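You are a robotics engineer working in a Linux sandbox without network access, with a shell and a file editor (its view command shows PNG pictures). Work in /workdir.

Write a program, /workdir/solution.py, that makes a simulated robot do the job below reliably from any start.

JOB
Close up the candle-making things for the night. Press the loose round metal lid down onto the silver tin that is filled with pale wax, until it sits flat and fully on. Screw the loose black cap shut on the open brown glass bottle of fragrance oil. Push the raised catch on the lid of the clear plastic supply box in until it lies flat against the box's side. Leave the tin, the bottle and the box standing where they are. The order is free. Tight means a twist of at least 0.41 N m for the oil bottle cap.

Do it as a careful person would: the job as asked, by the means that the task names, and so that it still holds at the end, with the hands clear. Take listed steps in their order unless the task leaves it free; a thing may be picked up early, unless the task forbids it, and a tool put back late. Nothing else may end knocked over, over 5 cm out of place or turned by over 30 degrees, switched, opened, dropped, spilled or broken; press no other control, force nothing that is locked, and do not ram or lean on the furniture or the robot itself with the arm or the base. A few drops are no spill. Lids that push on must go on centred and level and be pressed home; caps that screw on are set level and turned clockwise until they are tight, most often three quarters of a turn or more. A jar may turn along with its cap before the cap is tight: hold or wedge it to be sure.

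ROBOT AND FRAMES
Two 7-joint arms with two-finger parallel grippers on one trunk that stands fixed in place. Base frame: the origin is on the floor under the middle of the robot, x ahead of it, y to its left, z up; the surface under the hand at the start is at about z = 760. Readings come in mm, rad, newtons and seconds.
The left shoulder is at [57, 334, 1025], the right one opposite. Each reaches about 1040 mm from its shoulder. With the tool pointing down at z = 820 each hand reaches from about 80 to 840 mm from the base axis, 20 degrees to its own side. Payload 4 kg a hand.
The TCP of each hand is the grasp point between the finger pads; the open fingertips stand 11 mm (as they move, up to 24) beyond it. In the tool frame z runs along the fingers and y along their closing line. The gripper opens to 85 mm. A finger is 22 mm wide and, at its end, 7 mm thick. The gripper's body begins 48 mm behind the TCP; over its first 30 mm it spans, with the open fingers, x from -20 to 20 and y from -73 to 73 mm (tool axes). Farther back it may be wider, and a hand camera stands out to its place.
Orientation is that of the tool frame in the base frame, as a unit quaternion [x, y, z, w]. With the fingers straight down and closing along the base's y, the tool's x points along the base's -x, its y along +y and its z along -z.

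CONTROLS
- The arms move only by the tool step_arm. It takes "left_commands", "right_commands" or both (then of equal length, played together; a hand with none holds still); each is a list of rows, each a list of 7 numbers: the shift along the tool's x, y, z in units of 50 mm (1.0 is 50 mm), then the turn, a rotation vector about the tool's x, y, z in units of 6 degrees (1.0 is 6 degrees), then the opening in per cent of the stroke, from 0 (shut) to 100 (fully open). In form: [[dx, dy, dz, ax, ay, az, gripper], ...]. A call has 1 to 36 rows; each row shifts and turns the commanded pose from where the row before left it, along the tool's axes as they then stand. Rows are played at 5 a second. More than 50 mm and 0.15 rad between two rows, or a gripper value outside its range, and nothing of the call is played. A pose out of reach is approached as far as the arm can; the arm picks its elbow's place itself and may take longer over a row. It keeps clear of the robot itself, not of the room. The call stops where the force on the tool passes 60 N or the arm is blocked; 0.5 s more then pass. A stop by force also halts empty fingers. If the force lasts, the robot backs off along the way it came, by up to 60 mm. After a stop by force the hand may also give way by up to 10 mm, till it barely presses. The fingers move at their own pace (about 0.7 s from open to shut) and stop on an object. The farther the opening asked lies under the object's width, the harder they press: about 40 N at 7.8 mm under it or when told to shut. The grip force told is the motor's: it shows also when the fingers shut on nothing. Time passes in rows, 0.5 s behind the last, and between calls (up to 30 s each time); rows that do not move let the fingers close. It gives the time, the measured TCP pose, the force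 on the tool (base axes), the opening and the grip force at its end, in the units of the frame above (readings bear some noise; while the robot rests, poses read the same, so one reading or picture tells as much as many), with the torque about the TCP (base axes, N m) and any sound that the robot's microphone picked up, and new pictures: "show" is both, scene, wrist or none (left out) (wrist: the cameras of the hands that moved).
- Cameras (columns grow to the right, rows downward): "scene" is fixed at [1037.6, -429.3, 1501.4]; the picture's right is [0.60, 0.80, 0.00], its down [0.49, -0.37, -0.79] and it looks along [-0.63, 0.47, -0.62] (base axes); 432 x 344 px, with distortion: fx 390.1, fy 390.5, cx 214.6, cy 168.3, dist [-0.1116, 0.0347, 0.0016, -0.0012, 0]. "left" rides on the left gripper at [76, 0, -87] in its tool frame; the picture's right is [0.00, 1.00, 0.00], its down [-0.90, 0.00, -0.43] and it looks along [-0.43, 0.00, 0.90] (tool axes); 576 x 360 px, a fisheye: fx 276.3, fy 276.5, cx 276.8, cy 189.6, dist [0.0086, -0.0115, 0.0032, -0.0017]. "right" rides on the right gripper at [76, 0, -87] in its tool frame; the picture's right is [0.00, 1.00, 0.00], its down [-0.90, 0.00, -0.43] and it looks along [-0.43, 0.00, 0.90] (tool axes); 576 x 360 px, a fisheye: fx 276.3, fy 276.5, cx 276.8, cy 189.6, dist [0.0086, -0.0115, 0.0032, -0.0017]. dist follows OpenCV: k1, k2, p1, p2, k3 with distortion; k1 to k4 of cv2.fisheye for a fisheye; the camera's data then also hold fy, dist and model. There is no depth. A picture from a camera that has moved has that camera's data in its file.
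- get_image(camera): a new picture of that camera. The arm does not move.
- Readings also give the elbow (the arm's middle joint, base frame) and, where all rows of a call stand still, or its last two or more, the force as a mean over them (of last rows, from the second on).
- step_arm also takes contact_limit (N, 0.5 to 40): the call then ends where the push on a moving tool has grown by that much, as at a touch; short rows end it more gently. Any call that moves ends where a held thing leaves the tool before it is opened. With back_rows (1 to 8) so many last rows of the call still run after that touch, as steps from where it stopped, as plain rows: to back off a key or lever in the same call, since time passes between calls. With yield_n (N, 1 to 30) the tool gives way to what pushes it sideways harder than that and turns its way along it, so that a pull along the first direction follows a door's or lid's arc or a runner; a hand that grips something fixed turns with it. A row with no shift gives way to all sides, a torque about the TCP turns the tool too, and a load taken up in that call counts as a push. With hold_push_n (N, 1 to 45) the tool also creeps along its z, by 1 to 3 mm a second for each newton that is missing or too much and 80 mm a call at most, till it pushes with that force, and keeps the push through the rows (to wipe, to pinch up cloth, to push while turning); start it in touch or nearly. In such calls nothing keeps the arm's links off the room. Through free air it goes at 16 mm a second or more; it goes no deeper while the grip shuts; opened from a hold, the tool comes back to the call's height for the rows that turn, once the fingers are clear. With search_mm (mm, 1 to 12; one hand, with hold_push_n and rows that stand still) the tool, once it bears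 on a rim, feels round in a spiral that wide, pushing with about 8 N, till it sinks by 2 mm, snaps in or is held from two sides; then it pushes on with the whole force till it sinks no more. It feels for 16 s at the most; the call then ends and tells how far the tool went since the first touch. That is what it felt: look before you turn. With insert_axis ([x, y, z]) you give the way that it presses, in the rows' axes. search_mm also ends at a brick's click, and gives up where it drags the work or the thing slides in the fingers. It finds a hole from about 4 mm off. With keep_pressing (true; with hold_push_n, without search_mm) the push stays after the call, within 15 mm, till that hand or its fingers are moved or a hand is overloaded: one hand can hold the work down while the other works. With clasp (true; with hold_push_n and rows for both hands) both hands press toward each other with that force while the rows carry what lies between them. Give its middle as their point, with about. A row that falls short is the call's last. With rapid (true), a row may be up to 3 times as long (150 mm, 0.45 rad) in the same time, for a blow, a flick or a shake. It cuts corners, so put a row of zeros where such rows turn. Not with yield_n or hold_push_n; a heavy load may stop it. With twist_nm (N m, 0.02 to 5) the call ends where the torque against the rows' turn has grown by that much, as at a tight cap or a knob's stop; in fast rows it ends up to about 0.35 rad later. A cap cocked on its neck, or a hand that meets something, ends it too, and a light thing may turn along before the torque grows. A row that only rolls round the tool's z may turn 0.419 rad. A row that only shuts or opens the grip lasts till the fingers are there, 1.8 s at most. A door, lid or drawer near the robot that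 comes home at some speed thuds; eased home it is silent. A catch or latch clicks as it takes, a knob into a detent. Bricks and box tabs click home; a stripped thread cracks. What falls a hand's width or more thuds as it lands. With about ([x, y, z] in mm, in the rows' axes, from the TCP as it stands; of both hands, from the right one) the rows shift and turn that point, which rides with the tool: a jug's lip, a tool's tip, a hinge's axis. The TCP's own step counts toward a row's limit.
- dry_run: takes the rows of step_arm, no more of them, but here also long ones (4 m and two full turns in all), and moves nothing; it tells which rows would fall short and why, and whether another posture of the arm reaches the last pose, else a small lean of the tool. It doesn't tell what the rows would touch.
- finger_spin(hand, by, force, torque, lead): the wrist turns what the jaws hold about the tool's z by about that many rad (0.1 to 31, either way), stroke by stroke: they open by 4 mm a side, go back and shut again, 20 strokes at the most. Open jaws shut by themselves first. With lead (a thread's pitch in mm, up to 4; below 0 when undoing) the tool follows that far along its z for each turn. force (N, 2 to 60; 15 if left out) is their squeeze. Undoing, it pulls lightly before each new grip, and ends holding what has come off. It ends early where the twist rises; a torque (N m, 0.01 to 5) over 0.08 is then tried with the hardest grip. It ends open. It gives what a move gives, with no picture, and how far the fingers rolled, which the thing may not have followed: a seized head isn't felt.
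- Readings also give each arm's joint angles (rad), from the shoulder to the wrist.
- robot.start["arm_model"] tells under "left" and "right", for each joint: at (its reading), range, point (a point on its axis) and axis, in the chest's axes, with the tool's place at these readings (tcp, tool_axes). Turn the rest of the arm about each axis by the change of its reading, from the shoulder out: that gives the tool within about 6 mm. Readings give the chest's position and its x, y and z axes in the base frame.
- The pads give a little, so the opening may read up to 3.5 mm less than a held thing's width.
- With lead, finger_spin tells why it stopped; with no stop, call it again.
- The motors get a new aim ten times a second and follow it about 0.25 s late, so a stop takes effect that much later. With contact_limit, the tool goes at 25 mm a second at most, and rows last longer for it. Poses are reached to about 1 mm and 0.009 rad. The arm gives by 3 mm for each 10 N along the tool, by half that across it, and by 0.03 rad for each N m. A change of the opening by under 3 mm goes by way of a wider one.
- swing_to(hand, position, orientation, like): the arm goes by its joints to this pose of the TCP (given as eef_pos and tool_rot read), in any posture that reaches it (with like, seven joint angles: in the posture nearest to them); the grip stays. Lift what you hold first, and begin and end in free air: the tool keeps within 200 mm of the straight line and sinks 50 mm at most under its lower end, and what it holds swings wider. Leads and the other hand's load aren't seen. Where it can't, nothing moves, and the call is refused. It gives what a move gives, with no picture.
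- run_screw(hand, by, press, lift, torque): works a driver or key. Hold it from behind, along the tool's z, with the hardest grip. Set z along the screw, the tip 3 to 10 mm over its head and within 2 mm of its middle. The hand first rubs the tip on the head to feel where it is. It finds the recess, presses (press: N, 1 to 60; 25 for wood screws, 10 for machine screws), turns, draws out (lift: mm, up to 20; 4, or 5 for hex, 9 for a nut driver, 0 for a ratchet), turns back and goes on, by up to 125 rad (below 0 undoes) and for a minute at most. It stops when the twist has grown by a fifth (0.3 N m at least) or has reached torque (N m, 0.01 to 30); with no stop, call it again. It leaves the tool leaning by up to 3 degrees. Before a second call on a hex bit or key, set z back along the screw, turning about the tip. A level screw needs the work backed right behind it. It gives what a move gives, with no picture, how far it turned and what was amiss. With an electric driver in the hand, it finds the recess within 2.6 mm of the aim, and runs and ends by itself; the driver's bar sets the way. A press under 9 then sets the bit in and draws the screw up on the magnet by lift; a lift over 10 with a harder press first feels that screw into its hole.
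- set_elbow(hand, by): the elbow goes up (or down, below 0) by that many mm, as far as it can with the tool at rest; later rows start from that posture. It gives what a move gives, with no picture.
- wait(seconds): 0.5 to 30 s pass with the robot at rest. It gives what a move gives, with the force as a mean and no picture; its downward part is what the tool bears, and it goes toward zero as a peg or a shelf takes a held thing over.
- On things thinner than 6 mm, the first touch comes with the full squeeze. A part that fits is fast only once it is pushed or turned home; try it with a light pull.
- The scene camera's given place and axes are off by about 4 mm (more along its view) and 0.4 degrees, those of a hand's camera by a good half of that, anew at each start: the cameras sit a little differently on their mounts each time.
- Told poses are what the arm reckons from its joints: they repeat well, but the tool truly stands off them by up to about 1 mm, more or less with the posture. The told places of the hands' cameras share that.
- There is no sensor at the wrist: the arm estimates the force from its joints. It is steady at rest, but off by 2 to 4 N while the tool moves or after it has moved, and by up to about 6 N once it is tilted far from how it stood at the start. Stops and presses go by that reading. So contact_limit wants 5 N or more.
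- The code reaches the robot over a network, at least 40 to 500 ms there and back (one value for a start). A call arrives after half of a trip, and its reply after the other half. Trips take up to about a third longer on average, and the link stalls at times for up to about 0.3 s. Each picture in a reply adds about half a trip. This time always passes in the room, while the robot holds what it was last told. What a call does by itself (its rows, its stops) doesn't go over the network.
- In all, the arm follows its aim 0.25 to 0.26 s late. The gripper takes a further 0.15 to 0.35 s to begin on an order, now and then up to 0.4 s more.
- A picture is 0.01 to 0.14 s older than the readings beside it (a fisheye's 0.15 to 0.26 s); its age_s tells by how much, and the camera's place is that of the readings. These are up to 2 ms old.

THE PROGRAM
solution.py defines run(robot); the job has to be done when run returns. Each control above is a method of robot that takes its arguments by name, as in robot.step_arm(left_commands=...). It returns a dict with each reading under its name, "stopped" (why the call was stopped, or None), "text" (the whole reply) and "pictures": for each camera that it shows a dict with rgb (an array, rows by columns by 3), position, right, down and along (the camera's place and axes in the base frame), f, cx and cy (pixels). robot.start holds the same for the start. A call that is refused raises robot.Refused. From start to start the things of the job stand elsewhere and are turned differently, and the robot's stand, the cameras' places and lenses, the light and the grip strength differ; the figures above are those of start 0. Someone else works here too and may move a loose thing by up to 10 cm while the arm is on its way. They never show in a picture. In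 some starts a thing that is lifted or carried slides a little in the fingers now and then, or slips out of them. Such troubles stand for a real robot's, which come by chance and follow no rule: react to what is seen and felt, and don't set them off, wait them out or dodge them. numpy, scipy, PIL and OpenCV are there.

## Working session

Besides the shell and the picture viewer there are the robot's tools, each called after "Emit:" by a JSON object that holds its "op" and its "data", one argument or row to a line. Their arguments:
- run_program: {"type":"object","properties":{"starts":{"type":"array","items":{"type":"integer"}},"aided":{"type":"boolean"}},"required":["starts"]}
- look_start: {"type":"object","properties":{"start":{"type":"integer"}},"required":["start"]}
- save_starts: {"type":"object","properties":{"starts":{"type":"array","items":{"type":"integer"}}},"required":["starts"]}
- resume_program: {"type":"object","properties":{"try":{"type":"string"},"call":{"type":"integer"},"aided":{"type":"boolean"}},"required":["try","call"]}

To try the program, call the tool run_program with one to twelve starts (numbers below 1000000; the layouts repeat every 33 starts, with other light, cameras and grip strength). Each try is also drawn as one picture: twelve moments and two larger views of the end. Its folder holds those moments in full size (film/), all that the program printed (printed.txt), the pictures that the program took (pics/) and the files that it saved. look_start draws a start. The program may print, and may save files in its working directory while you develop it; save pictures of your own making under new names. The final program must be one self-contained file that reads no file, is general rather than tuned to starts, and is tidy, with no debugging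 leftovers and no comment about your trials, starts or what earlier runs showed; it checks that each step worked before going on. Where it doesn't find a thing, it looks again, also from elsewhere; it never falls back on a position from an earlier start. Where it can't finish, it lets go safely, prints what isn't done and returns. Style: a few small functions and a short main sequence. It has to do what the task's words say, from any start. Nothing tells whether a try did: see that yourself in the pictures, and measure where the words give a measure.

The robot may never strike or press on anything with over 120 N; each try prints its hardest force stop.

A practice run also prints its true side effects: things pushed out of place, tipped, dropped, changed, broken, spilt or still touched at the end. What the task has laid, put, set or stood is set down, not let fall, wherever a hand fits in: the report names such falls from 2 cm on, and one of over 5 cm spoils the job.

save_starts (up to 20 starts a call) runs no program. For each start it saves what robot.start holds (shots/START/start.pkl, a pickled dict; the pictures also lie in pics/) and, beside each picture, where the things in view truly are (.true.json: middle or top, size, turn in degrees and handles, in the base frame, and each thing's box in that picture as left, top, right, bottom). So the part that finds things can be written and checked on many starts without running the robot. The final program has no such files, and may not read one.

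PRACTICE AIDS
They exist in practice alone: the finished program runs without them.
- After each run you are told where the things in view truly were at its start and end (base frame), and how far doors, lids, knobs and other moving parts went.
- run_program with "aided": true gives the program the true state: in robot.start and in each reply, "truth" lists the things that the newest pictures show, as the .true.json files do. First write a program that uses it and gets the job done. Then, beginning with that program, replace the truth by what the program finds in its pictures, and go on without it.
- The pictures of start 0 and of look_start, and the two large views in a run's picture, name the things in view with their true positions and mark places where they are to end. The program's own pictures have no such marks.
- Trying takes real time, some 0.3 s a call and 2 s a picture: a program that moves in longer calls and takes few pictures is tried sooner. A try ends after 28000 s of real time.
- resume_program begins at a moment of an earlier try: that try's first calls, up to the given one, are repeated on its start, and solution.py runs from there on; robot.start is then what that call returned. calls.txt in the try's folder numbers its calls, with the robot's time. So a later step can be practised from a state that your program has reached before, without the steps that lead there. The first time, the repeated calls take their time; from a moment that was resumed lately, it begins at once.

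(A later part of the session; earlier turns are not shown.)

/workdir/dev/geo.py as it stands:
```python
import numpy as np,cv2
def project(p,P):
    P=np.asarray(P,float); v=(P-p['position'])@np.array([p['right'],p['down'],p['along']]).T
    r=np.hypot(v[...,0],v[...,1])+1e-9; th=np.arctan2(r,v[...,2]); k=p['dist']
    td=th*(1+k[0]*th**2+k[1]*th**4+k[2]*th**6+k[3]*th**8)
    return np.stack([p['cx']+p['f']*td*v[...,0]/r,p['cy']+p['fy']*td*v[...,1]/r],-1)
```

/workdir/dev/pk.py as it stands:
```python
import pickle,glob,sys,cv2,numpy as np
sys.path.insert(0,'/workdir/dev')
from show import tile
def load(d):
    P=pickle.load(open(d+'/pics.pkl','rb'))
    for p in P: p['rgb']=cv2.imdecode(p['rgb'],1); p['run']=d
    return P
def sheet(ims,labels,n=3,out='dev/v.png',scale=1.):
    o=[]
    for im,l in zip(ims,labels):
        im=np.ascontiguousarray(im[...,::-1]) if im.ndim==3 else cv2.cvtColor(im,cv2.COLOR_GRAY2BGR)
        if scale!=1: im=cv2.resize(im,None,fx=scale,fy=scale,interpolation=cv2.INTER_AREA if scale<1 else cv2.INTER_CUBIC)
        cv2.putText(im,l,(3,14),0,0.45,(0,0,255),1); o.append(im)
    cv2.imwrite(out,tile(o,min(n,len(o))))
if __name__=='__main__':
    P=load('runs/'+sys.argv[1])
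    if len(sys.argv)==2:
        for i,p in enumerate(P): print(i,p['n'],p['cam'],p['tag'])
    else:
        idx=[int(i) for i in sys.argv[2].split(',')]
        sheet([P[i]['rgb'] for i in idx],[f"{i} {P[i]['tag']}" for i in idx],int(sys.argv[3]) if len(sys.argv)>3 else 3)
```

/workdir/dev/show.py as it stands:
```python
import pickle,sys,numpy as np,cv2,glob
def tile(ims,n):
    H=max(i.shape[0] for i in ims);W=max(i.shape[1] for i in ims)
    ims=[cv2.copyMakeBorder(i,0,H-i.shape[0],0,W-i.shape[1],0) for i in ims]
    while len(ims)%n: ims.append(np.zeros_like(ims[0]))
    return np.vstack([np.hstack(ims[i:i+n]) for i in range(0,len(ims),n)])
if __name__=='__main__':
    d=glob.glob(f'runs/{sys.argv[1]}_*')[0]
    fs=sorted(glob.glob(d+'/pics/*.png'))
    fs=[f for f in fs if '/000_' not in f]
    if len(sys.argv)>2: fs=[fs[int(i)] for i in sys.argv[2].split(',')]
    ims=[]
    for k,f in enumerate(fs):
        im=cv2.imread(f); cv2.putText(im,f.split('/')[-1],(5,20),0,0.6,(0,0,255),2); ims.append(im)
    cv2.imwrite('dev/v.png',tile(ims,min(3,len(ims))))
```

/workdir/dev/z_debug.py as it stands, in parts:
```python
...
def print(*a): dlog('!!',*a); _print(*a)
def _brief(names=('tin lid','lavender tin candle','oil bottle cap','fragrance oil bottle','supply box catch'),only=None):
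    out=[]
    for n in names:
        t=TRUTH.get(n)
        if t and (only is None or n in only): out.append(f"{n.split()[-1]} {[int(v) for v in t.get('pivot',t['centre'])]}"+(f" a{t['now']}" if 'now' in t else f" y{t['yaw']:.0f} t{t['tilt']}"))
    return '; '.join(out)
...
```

View /workdir/dev/v.png

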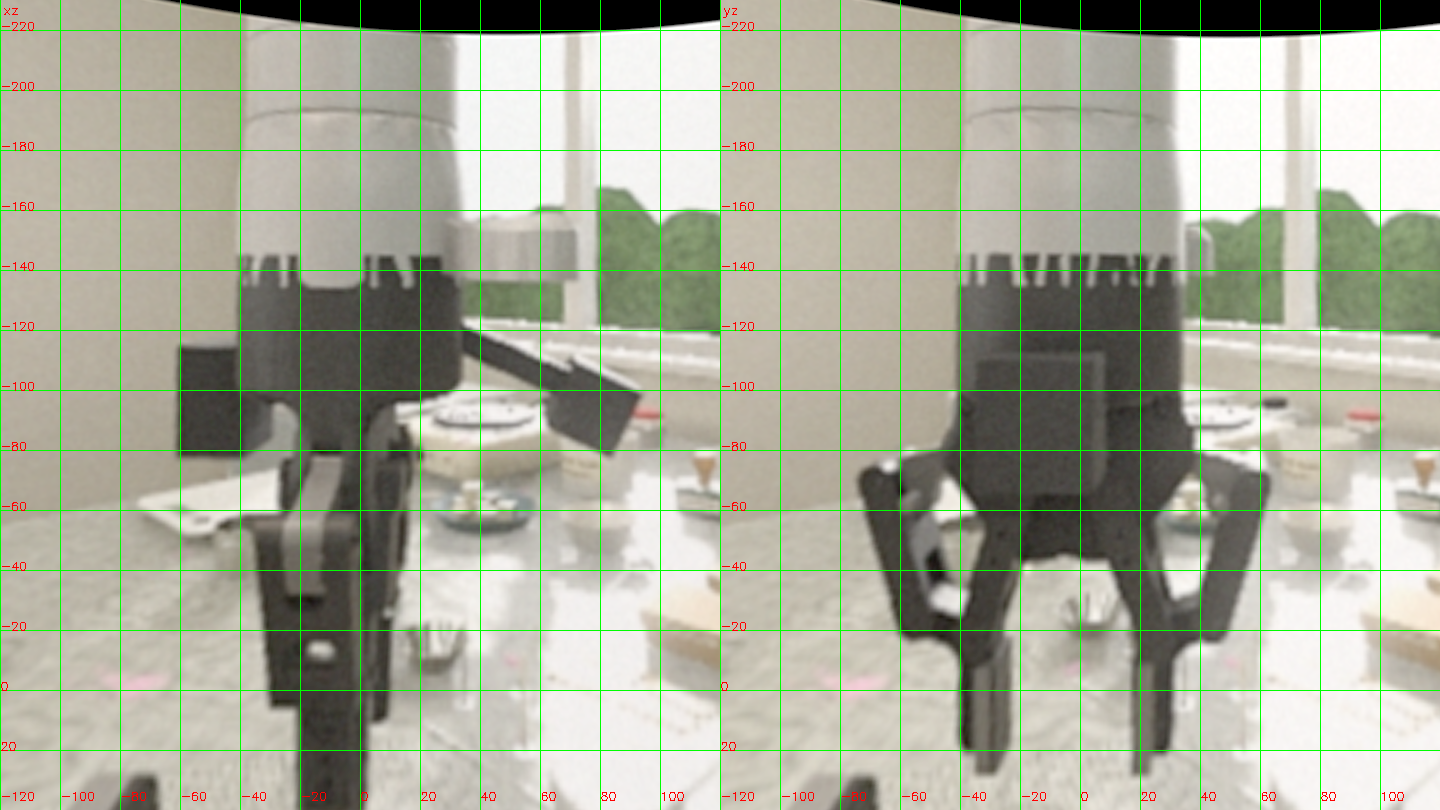

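```bash
cd /workdir; sed 's/; cap .*//' runs/014_start11/log.txt | head -8 | cut -c1-140; python3 - <<'EOF'
import sys; sys.path.insert(0,'/workdir/dev')
from pk import *
P=load('/workdir/runs/014_start11')
for p in P[:8]: print(p['n'],p['tag'],p.get('tcp'),p['truth']['lavender tin candle']['centre'],'lavender tin candle' in p['seen'])
import re,glob
for d in sorted(glob.glob('/workdir/runs/014_*')):
    print(d[-7:],[l.split('held')[1].strip() for l in open(d+'/log.txt') if l.startswith('  held')][:9])
EOF
```

```text
survey lid [680, 150, 766] y-90 t0; candle [765, 158, 782] y-174 t0
tin lid by left 20
[18] gripped [-0.   0.2  0.1] lid [680, 150, 767] y-90 t1; candle [767, 60, 782] y-167 t0
!!   MOVED tin [765. 158.] [767.  60.]
!! Trouble with pressing the lid on the tin: moved
survey lid [681, 150, 766] y-91 t0; candle [767, 60, 782] y-167 t0
bottle cap by right 20
[44] gripped [ 0.4 -0.2 -0.3] lid [681, 150, 766] y-91 t0; candle [767, 60, 782] y-167 t0
4 survey [588.5, 68.8, 1028.5] [765.0, 158.0, 782.0] True
6 survey [481.8, 321.3, 1030.6] [765.0, 158.0, 782.0] True
8 survey [589.0, -69.4, 1029.8] [765.0, 158.0, 782.0] True
10 survey [479.9, -320.2, 1030.4] [765.0, 158.0, 782.0] True
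12 inspect tin lid [638.8, 161.2, 872.7] [765.0, 158.0, 782.0] True
18 log [678.7, 150.6, 780.1] [767.0, 60.0, 782.0] True
21 inspect lavender tin candle held [690.6, 176.9, 884.9] [767.0, 60.0, 782.0] True
29 survey [589.6, 69.1, 1030.0] [767.0, 60.0, 782.0] True
start10 ['[-3.3  0.6 13.3] tilt 0', '[-3.6  0.8 21.4] tilt 0']
start11 ['[-3.9 -0.3 20.3] tilt 0', '[-2.6 -0.4 13.5] tilt 0', '[-2.7  0.2 13.6] tilt 1', '[-2.9  0.5 13.7] tilt 1', '[-3.1  0.3 14. ] tilt 1', '[-2.9  0.1 13.7] tilt 1', '[-4.3  0.2 13.3] tilt 1', '[-3.9 -0.1 13.6] tilt 1', '[-4.3  0.3 13.7] tilt 1']
start12 ['[-3.3  0.2 13.5] tilt 0', '[-4.2 -0.  21.1] tilt 0']
start13 ['[-3.2  1.2 12.7] tilt 0', '[-3.1  0.3 12. ] tilt 1', '[-2.2  0.3 12.7] tilt 1', '[-3.3  1.  12.3] tilt 0', '[-2.6  0.3 12.1] tilt 1', '[-3.   0.6 19.8] tilt 0', '[-4.2  0.6 12.7] tilt 1', '[-3.8  0.8 12.6] tilt 2', '[-3.7  0.9 12.6] tilt 2']
_start2 ['[-4.6  0.9 14.3] tilt 0', '[-3.2 -0.3 21. ] tilt 0']
_start3 ['[-4.2 -1.7 13.1] tilt 0', '[-5.4 -1.4 15.9] tilt 0', '[-4.5 -0.4 15.7] tilt 1', '[-4.9 -0.6 15.6] tilt 1', '[-6.6 -0.8 19.7] tilt 3', '[-2.8 -1.6 21.2] tilt 1', '[-2.7 -0.8 14.7] tilt 0', '[-2.3 -1.2 14.2] tilt 0', '[-2.5  0.  14.3] tilt 1']
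_start4 ['[-2.9  0.9 14.6] tilt 0', '[-3.   1.  14.3] tilt 1', '[-2.8  1.1 14.2] tilt 1', '[-3.   0.8 14.3] tilt 1', '[-2.9  1.2 14.5] tilt 1', '[-3.   0.6 20.9] tilt 0', '[-2.7  1.5 13.2] tilt 1', '[-2.7  1.3 13. ] tilt 0', '[-2.6  1.5 13.1] tilt 0']
_start5 ['[-2.7 -1.2 15.9] tilt 3', '[-3.4 -1.3 21.2] tilt 1']
_start6 ['[-3.3 -0.9 13.8] tilt 1', '[-4.  -0.3 13.3] tilt 0', '[-3.7  0.2 12.9] tilt 2', '[-3.7 -0.2 12.4] tilt 0', '[-3.1 -0.7 13.5] tilt 1', '[-4.2 -0.8 20.8] tilt 0', '[-3.3 -1.3 13.4] tilt 0', '[-3.3 -0.9 12.8] tilt 0', '[-3.2 -0.6 14.3] tilt 1']
_start7 ['[-3.5 -0.5 13.7] tilt 1', '[-4.1 -0.6 21.6] tilt 0']
_start8 ['[-3.3  0.  12.8] tilt 1', '[-3.5  0.2 13.2] tilt 1', '[-3.2  0.3 13.2] tilt 1', '[-1.7  0.2 12.8] tilt 1', '[-3.3  0.5 12.9] tilt 1', '[-4.1 -0.6 21.9] tilt 0', '[-3.7  0.  13.5] tilt 0', '[-2.5  0.2 14.1] tilt 1', '[-3.6 -0.3 13.2] tilt 1']
_start9 ['[-3.2  0.9 13.2] tilt 0', '[-4.   0.  20.1] tilt 1']
```

```bash
cd /workdir; cat > dev/data.py <<'EOF'
import glob,sys,numpy as np,cv2,pickle
sys.path.insert(0,'/workdir/dev')
from pk import load,sheet
from scipy.spatial.transform import Rotation as R
def pics(pattern='0[1-9][0-9]_*',tag=None,f=None):
    for d in sorted(glob.glob('/workdir/runs/'+pattern)):
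        try: P=pickle.load(open(d+'/pics.pkl','rb'))
        except FileNotFoundError: continue
        for i,p in enumerate(P):
            p['run']=d.split('/')[-1]; p['i']=i
            if p['cam']!='scene' and (tag is None or p['tag']==tag or (callable(tag) and tag(p['tag']))) and (f is None or f(p)):
                p['rgb']=cv2.imdecode(p['rgb'],1); yield p
def tool(p,T): return np.array(p['tcp'])+np.asarray(T,float)@R.from_quat(p['rot']).as_matrix().T
EOF
python3 - <<'EOF'
import sys; sys.path.insert(0,'/workdir/dev')
from data import *; from geo import *
ims=[];L=[]
for p in pics('014_*','survey',lambda p:p['i']==0):
    if len(ims)==6: break
    s=4; x0,y0=110,215
    im=cv2.resize(p['rgb'][y0:y0+110,x0:x0+330],None,fx=s*0.65,fy=s*0.65,interpolation=cv2.INTER_CUBIC); im=(255*(im/255.)**0.7).astype(np.uint8)
    for g in (-1,1):
        for T in ([11,42.5,10.5],[11,49.5,10.5],[-11,42.5,10.5],[-11,42.5,-27],[11,49.5,-27],[11,42.5,-27]):
            u=(project(p,tool(p,np.array(T)*[1,g,1]))-[x0,y0]+0.5)*s*0.65-0.5
            cv2.circle(im,tuple(int(round(v)) for v in u),2,(255,0,0),-1)
    ims.append(im);L.append(p['run'])
sheet(ims,L,2,'/workdir/dev/v.png')
EOF
```

```text
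(no output)
```

View /workdir/dev/v.png

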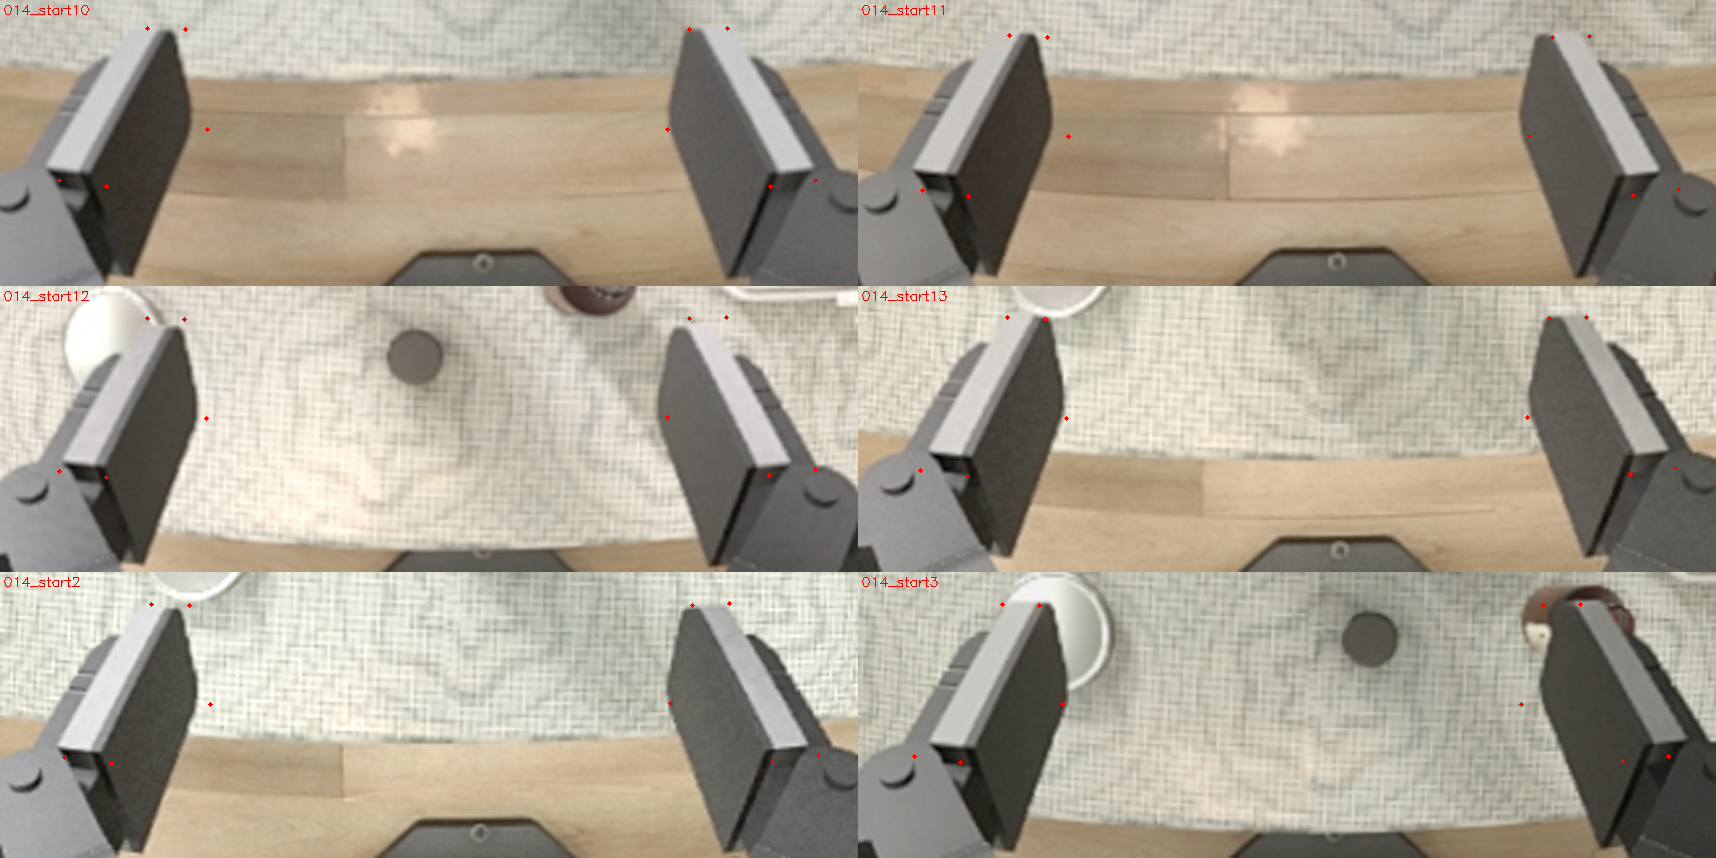

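```bash
cd /workdir; cat >> dev/data.py <<'EOF'
from geo import project
def patch(p,xy,z,half=55,res=0.8):
    a=np.arange(half,-half,-res); X,Y=np.meshgrid(xy[0]+a,xy[1]+a,indexing='ij')
    uv=project(p,np.stack([X,Y,np.full_like(X,z)],-1)).astype(np.float32)
    return cv2.remap(p['rgb'],uv[...,0],uv[...,1],cv2.INTER_CUBIC)
EOF
python3 - <<'EOF'
import sys; sys.path.insert(0,'/workdir/dev')
from data import *
rows={}
for p in pics('014_*',None,lambda p:p['i'] in (0,1,2,4) or p['tag']=='inspect lavender tin candle held' or p['tag']=='inspect tin lid on'):
    rows.setdefault(p['run'],[]).append(p)
cols=[]
for r,P in rows.items():
    c=[]
    for p in P[:2]:
        c+=[patch(p,p['truth']['tin lid']['centre'],772)]
    for p in P[:3]:
        c+=[patch(p,p['truth']['lavender tin candle']['centre'],804)]
    c+=[patch(P[3],P[3]['truth']['tin lid']['centre'],772),patch(P[4],P[4]['truth']['lavender tin candle']['centre'],804)]
    t=P[4]['truth']['tin lid']['centre']; c+=[patch(P[4],t,t[2]+6)]
    cols.append(np.vstack(c))
cv2.imwrite('/workdir/dev/v.png',np.hstack(cols)[...,::-1])
EOF
```

```text
(no output)
```

View /workdir/dev/v.png

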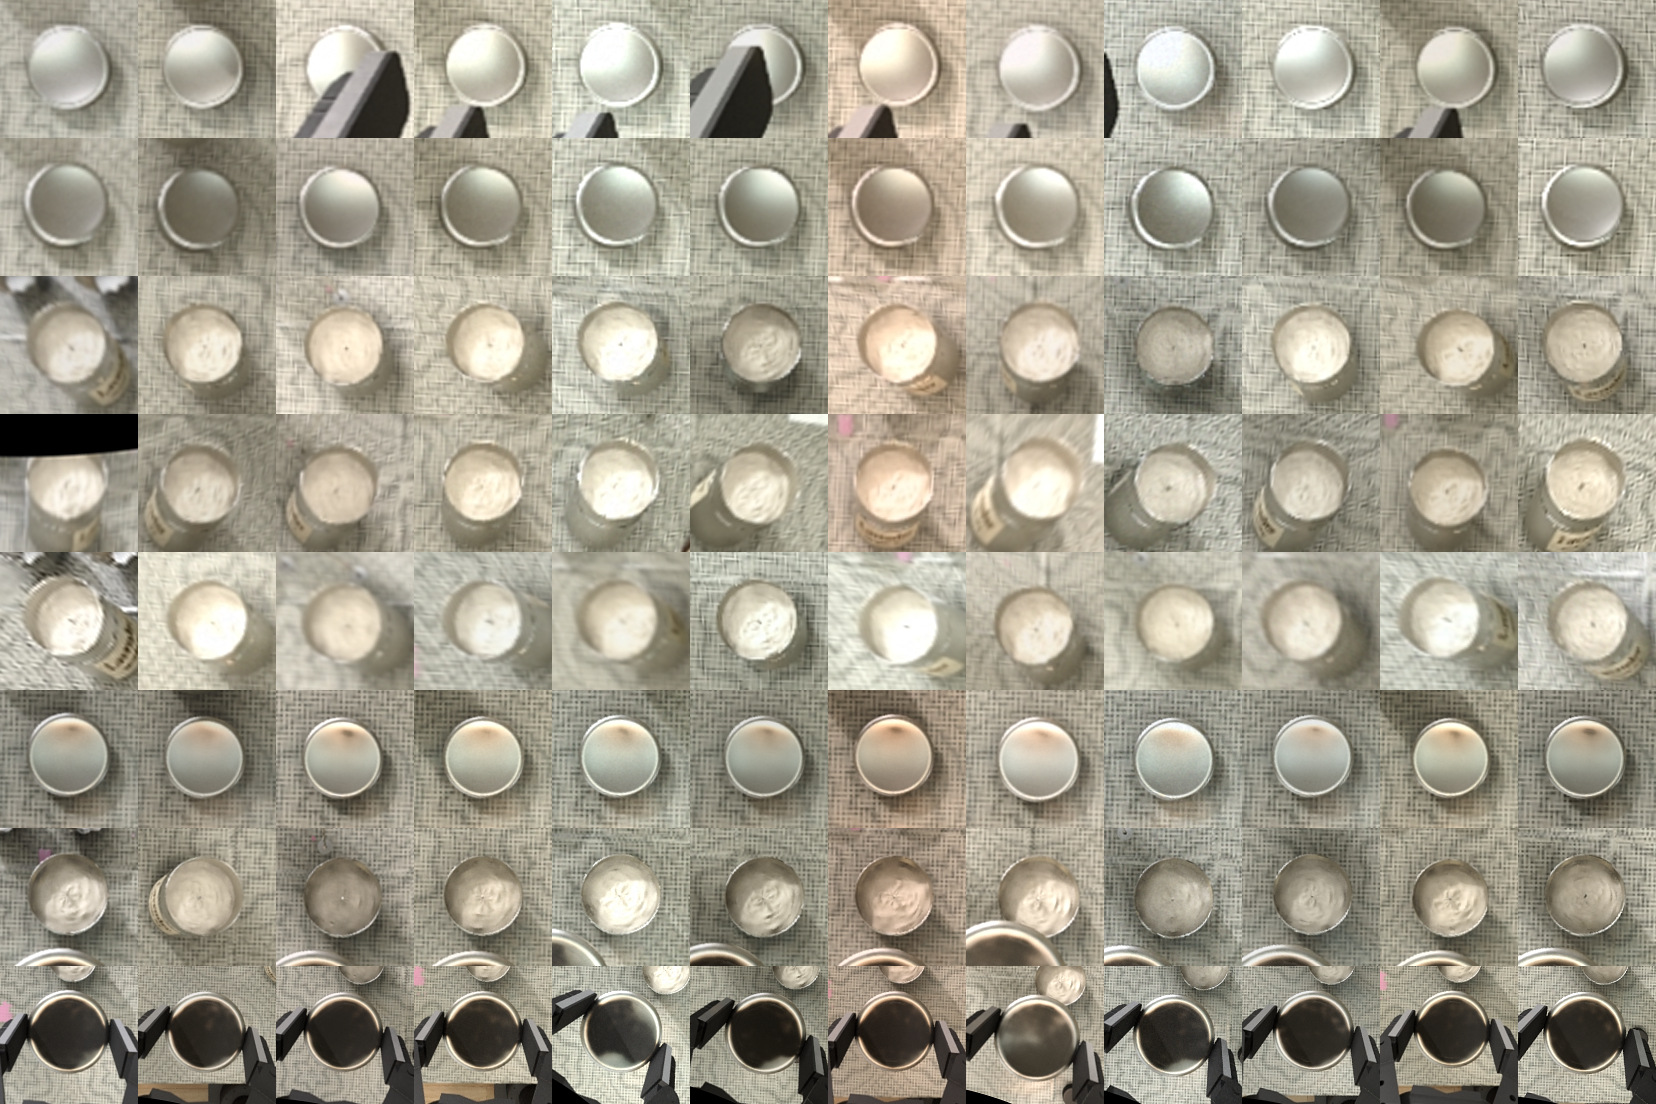

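```bash
cd /workdir; python3 - <<'EOF'
import sys; sys.path.insert(0,'/workdir/dev')
from data import *
rows={}
for p in pics('014_start[23689]',lambda t:t.endswith('held') or t.endswith(' on')):
    rows.setdefault(p['run'],{}).setdefault(p['tag'],p)
cols=[]
g=lambda im:(255*(im/255.)**0.6).astype(np.uint8)
for r,P in rows.items():
    c=[]; p=P['inspect lavender tin candle held']; t=p['truth']['tin lid']['centre']
    c+=[patch(p,p['truth']['lavender tin candle']['centre'],804,42,0.28),patch(p,t,t[2]+6,42,0.28)]
    p=P['inspect fragrance oil bottle held']; t=p['truth']['oil bottle cap']['centre']
    c+=[g(patch(p,p['truth']['fragrance oil bottle']['centre'],840,27,0.18)),g(patch(p,t,t[2]+6,27,0.18))]
    p=P['inspect fragrance oil bottle on']
    c+=[g(patch(p,p['truth']['fragrance oil bottle']['centre'],846,27,0.18))]
    cols.append(np.vstack([x[:300,:300] for x in c]))
cv2.imwrite('/workdir/dev/v.png',np.hstack(cols)[...,::-1])
EOF
```

```text
(no output)
```

View /workdir/dev/v.png

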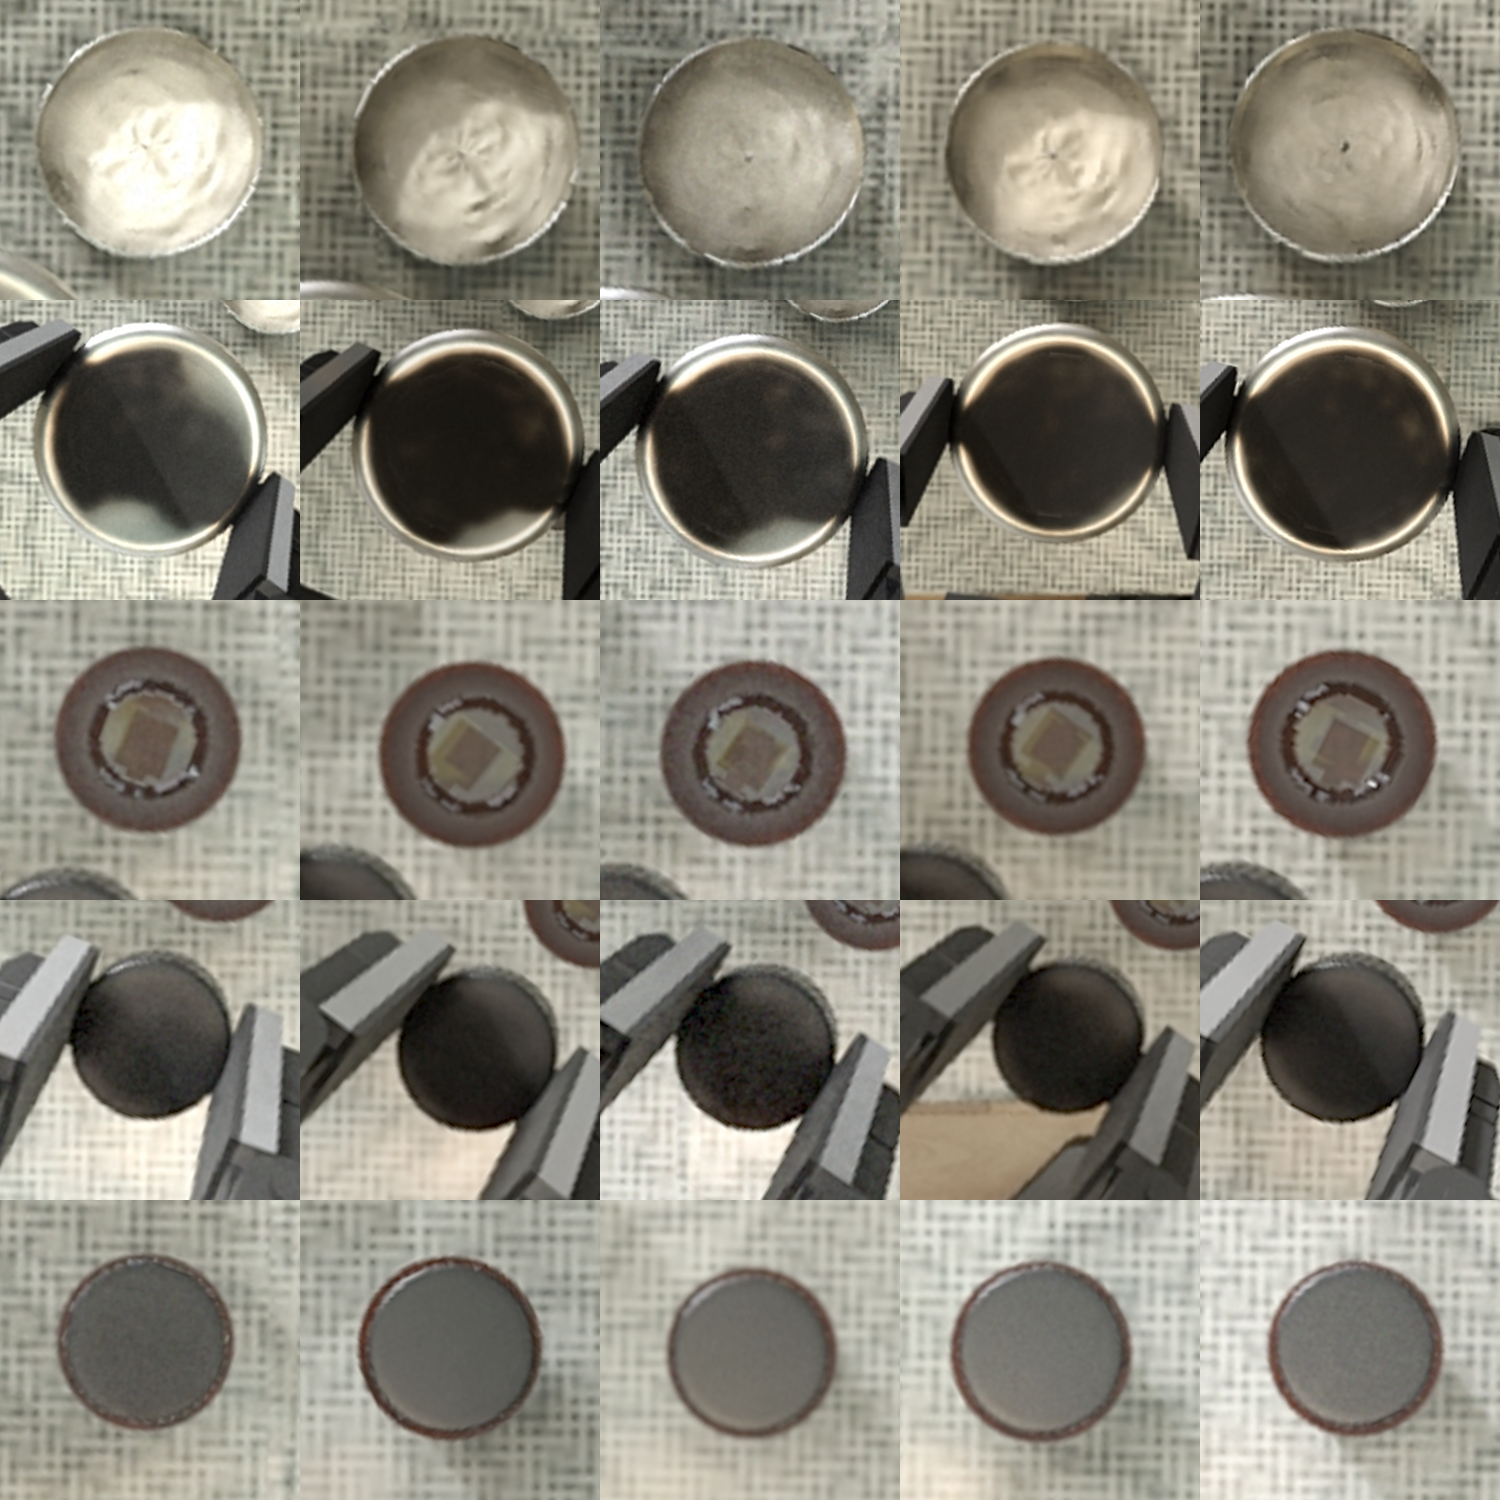

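```bash
cd /workdir; python3 - <<'EOF'
import sys; sys.path.insert(0,'/workdir/dev')
from data import *
rows={}
for p in pics('014_start[23689]',None,lambda p:p['i'] in (2,3) or 'catch' in p['tag']):
    rows.setdefault(p['run'],[]).append(p)
cols=[]
for r,P in rows.items():
    c=[]
    for k,p in enumerate(P[:4]):
        h=np.array(p['truth']['supply box catch']['pivot'])
        c.append(patch(p,h+[55,0,0],833,120,0.7)[:343,:343] if k<2 else patch(p,h+[15,0,0],812,60,0.35)[:343,:343])
    p=P[2]; c.append(patch(p,np.array(p['truth']['supply box catch']['pivot'])+[55,0,0],833,120,0.7)[:343,:343])
    cols.append(np.vstack(c))
cv2.imwrite('/workdir/dev/v.png',np.hstack(cols)[...,::-1])
print(P[2]['truth']['supply box catch'],P[2]['truth']['supply box lid'],P[2]['truth'].get('clear supply box'),P[3]['truth']['supply box catch'],sep='\n')
EOF
```

```text
{'name': 'supply box catch', 'centre': [698.0, -170.0, 813.0], 'handles': [[690.0, -170.0, 813.0]], 'moves': 'turns', 'axis': [0.0, 1.0, 0.0], 'pivot': [706.0, -170.0, 812.0], 'now': 80.0, 'shut_open': [0.0, 80.0]}
{'name': 'supply box lid', 'centre': [769.0, -170.0, 829.0], 'handles': [[705.0, -170.0, 815.0]], 'moves': 'turns', 'axis': [0.0, 1.0, 0.0], 'pivot': [833.0, -170.0, 809.0], 'now': -0.0, 'shut_open': [0.0, 115.0]}
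None
{'name': 'supply box catch', 'centre': [708.0, -172.0, 804.0], 'handles': [[707.0, -172.0, 796.0]], 'moves': 'turns', 'axis': [-0.01, 1.0, 0.0], 'pivot': [710.0, -172.0, 812.0], 'now': -0.0, 'shut_open': [0.0, 80.0]}
```

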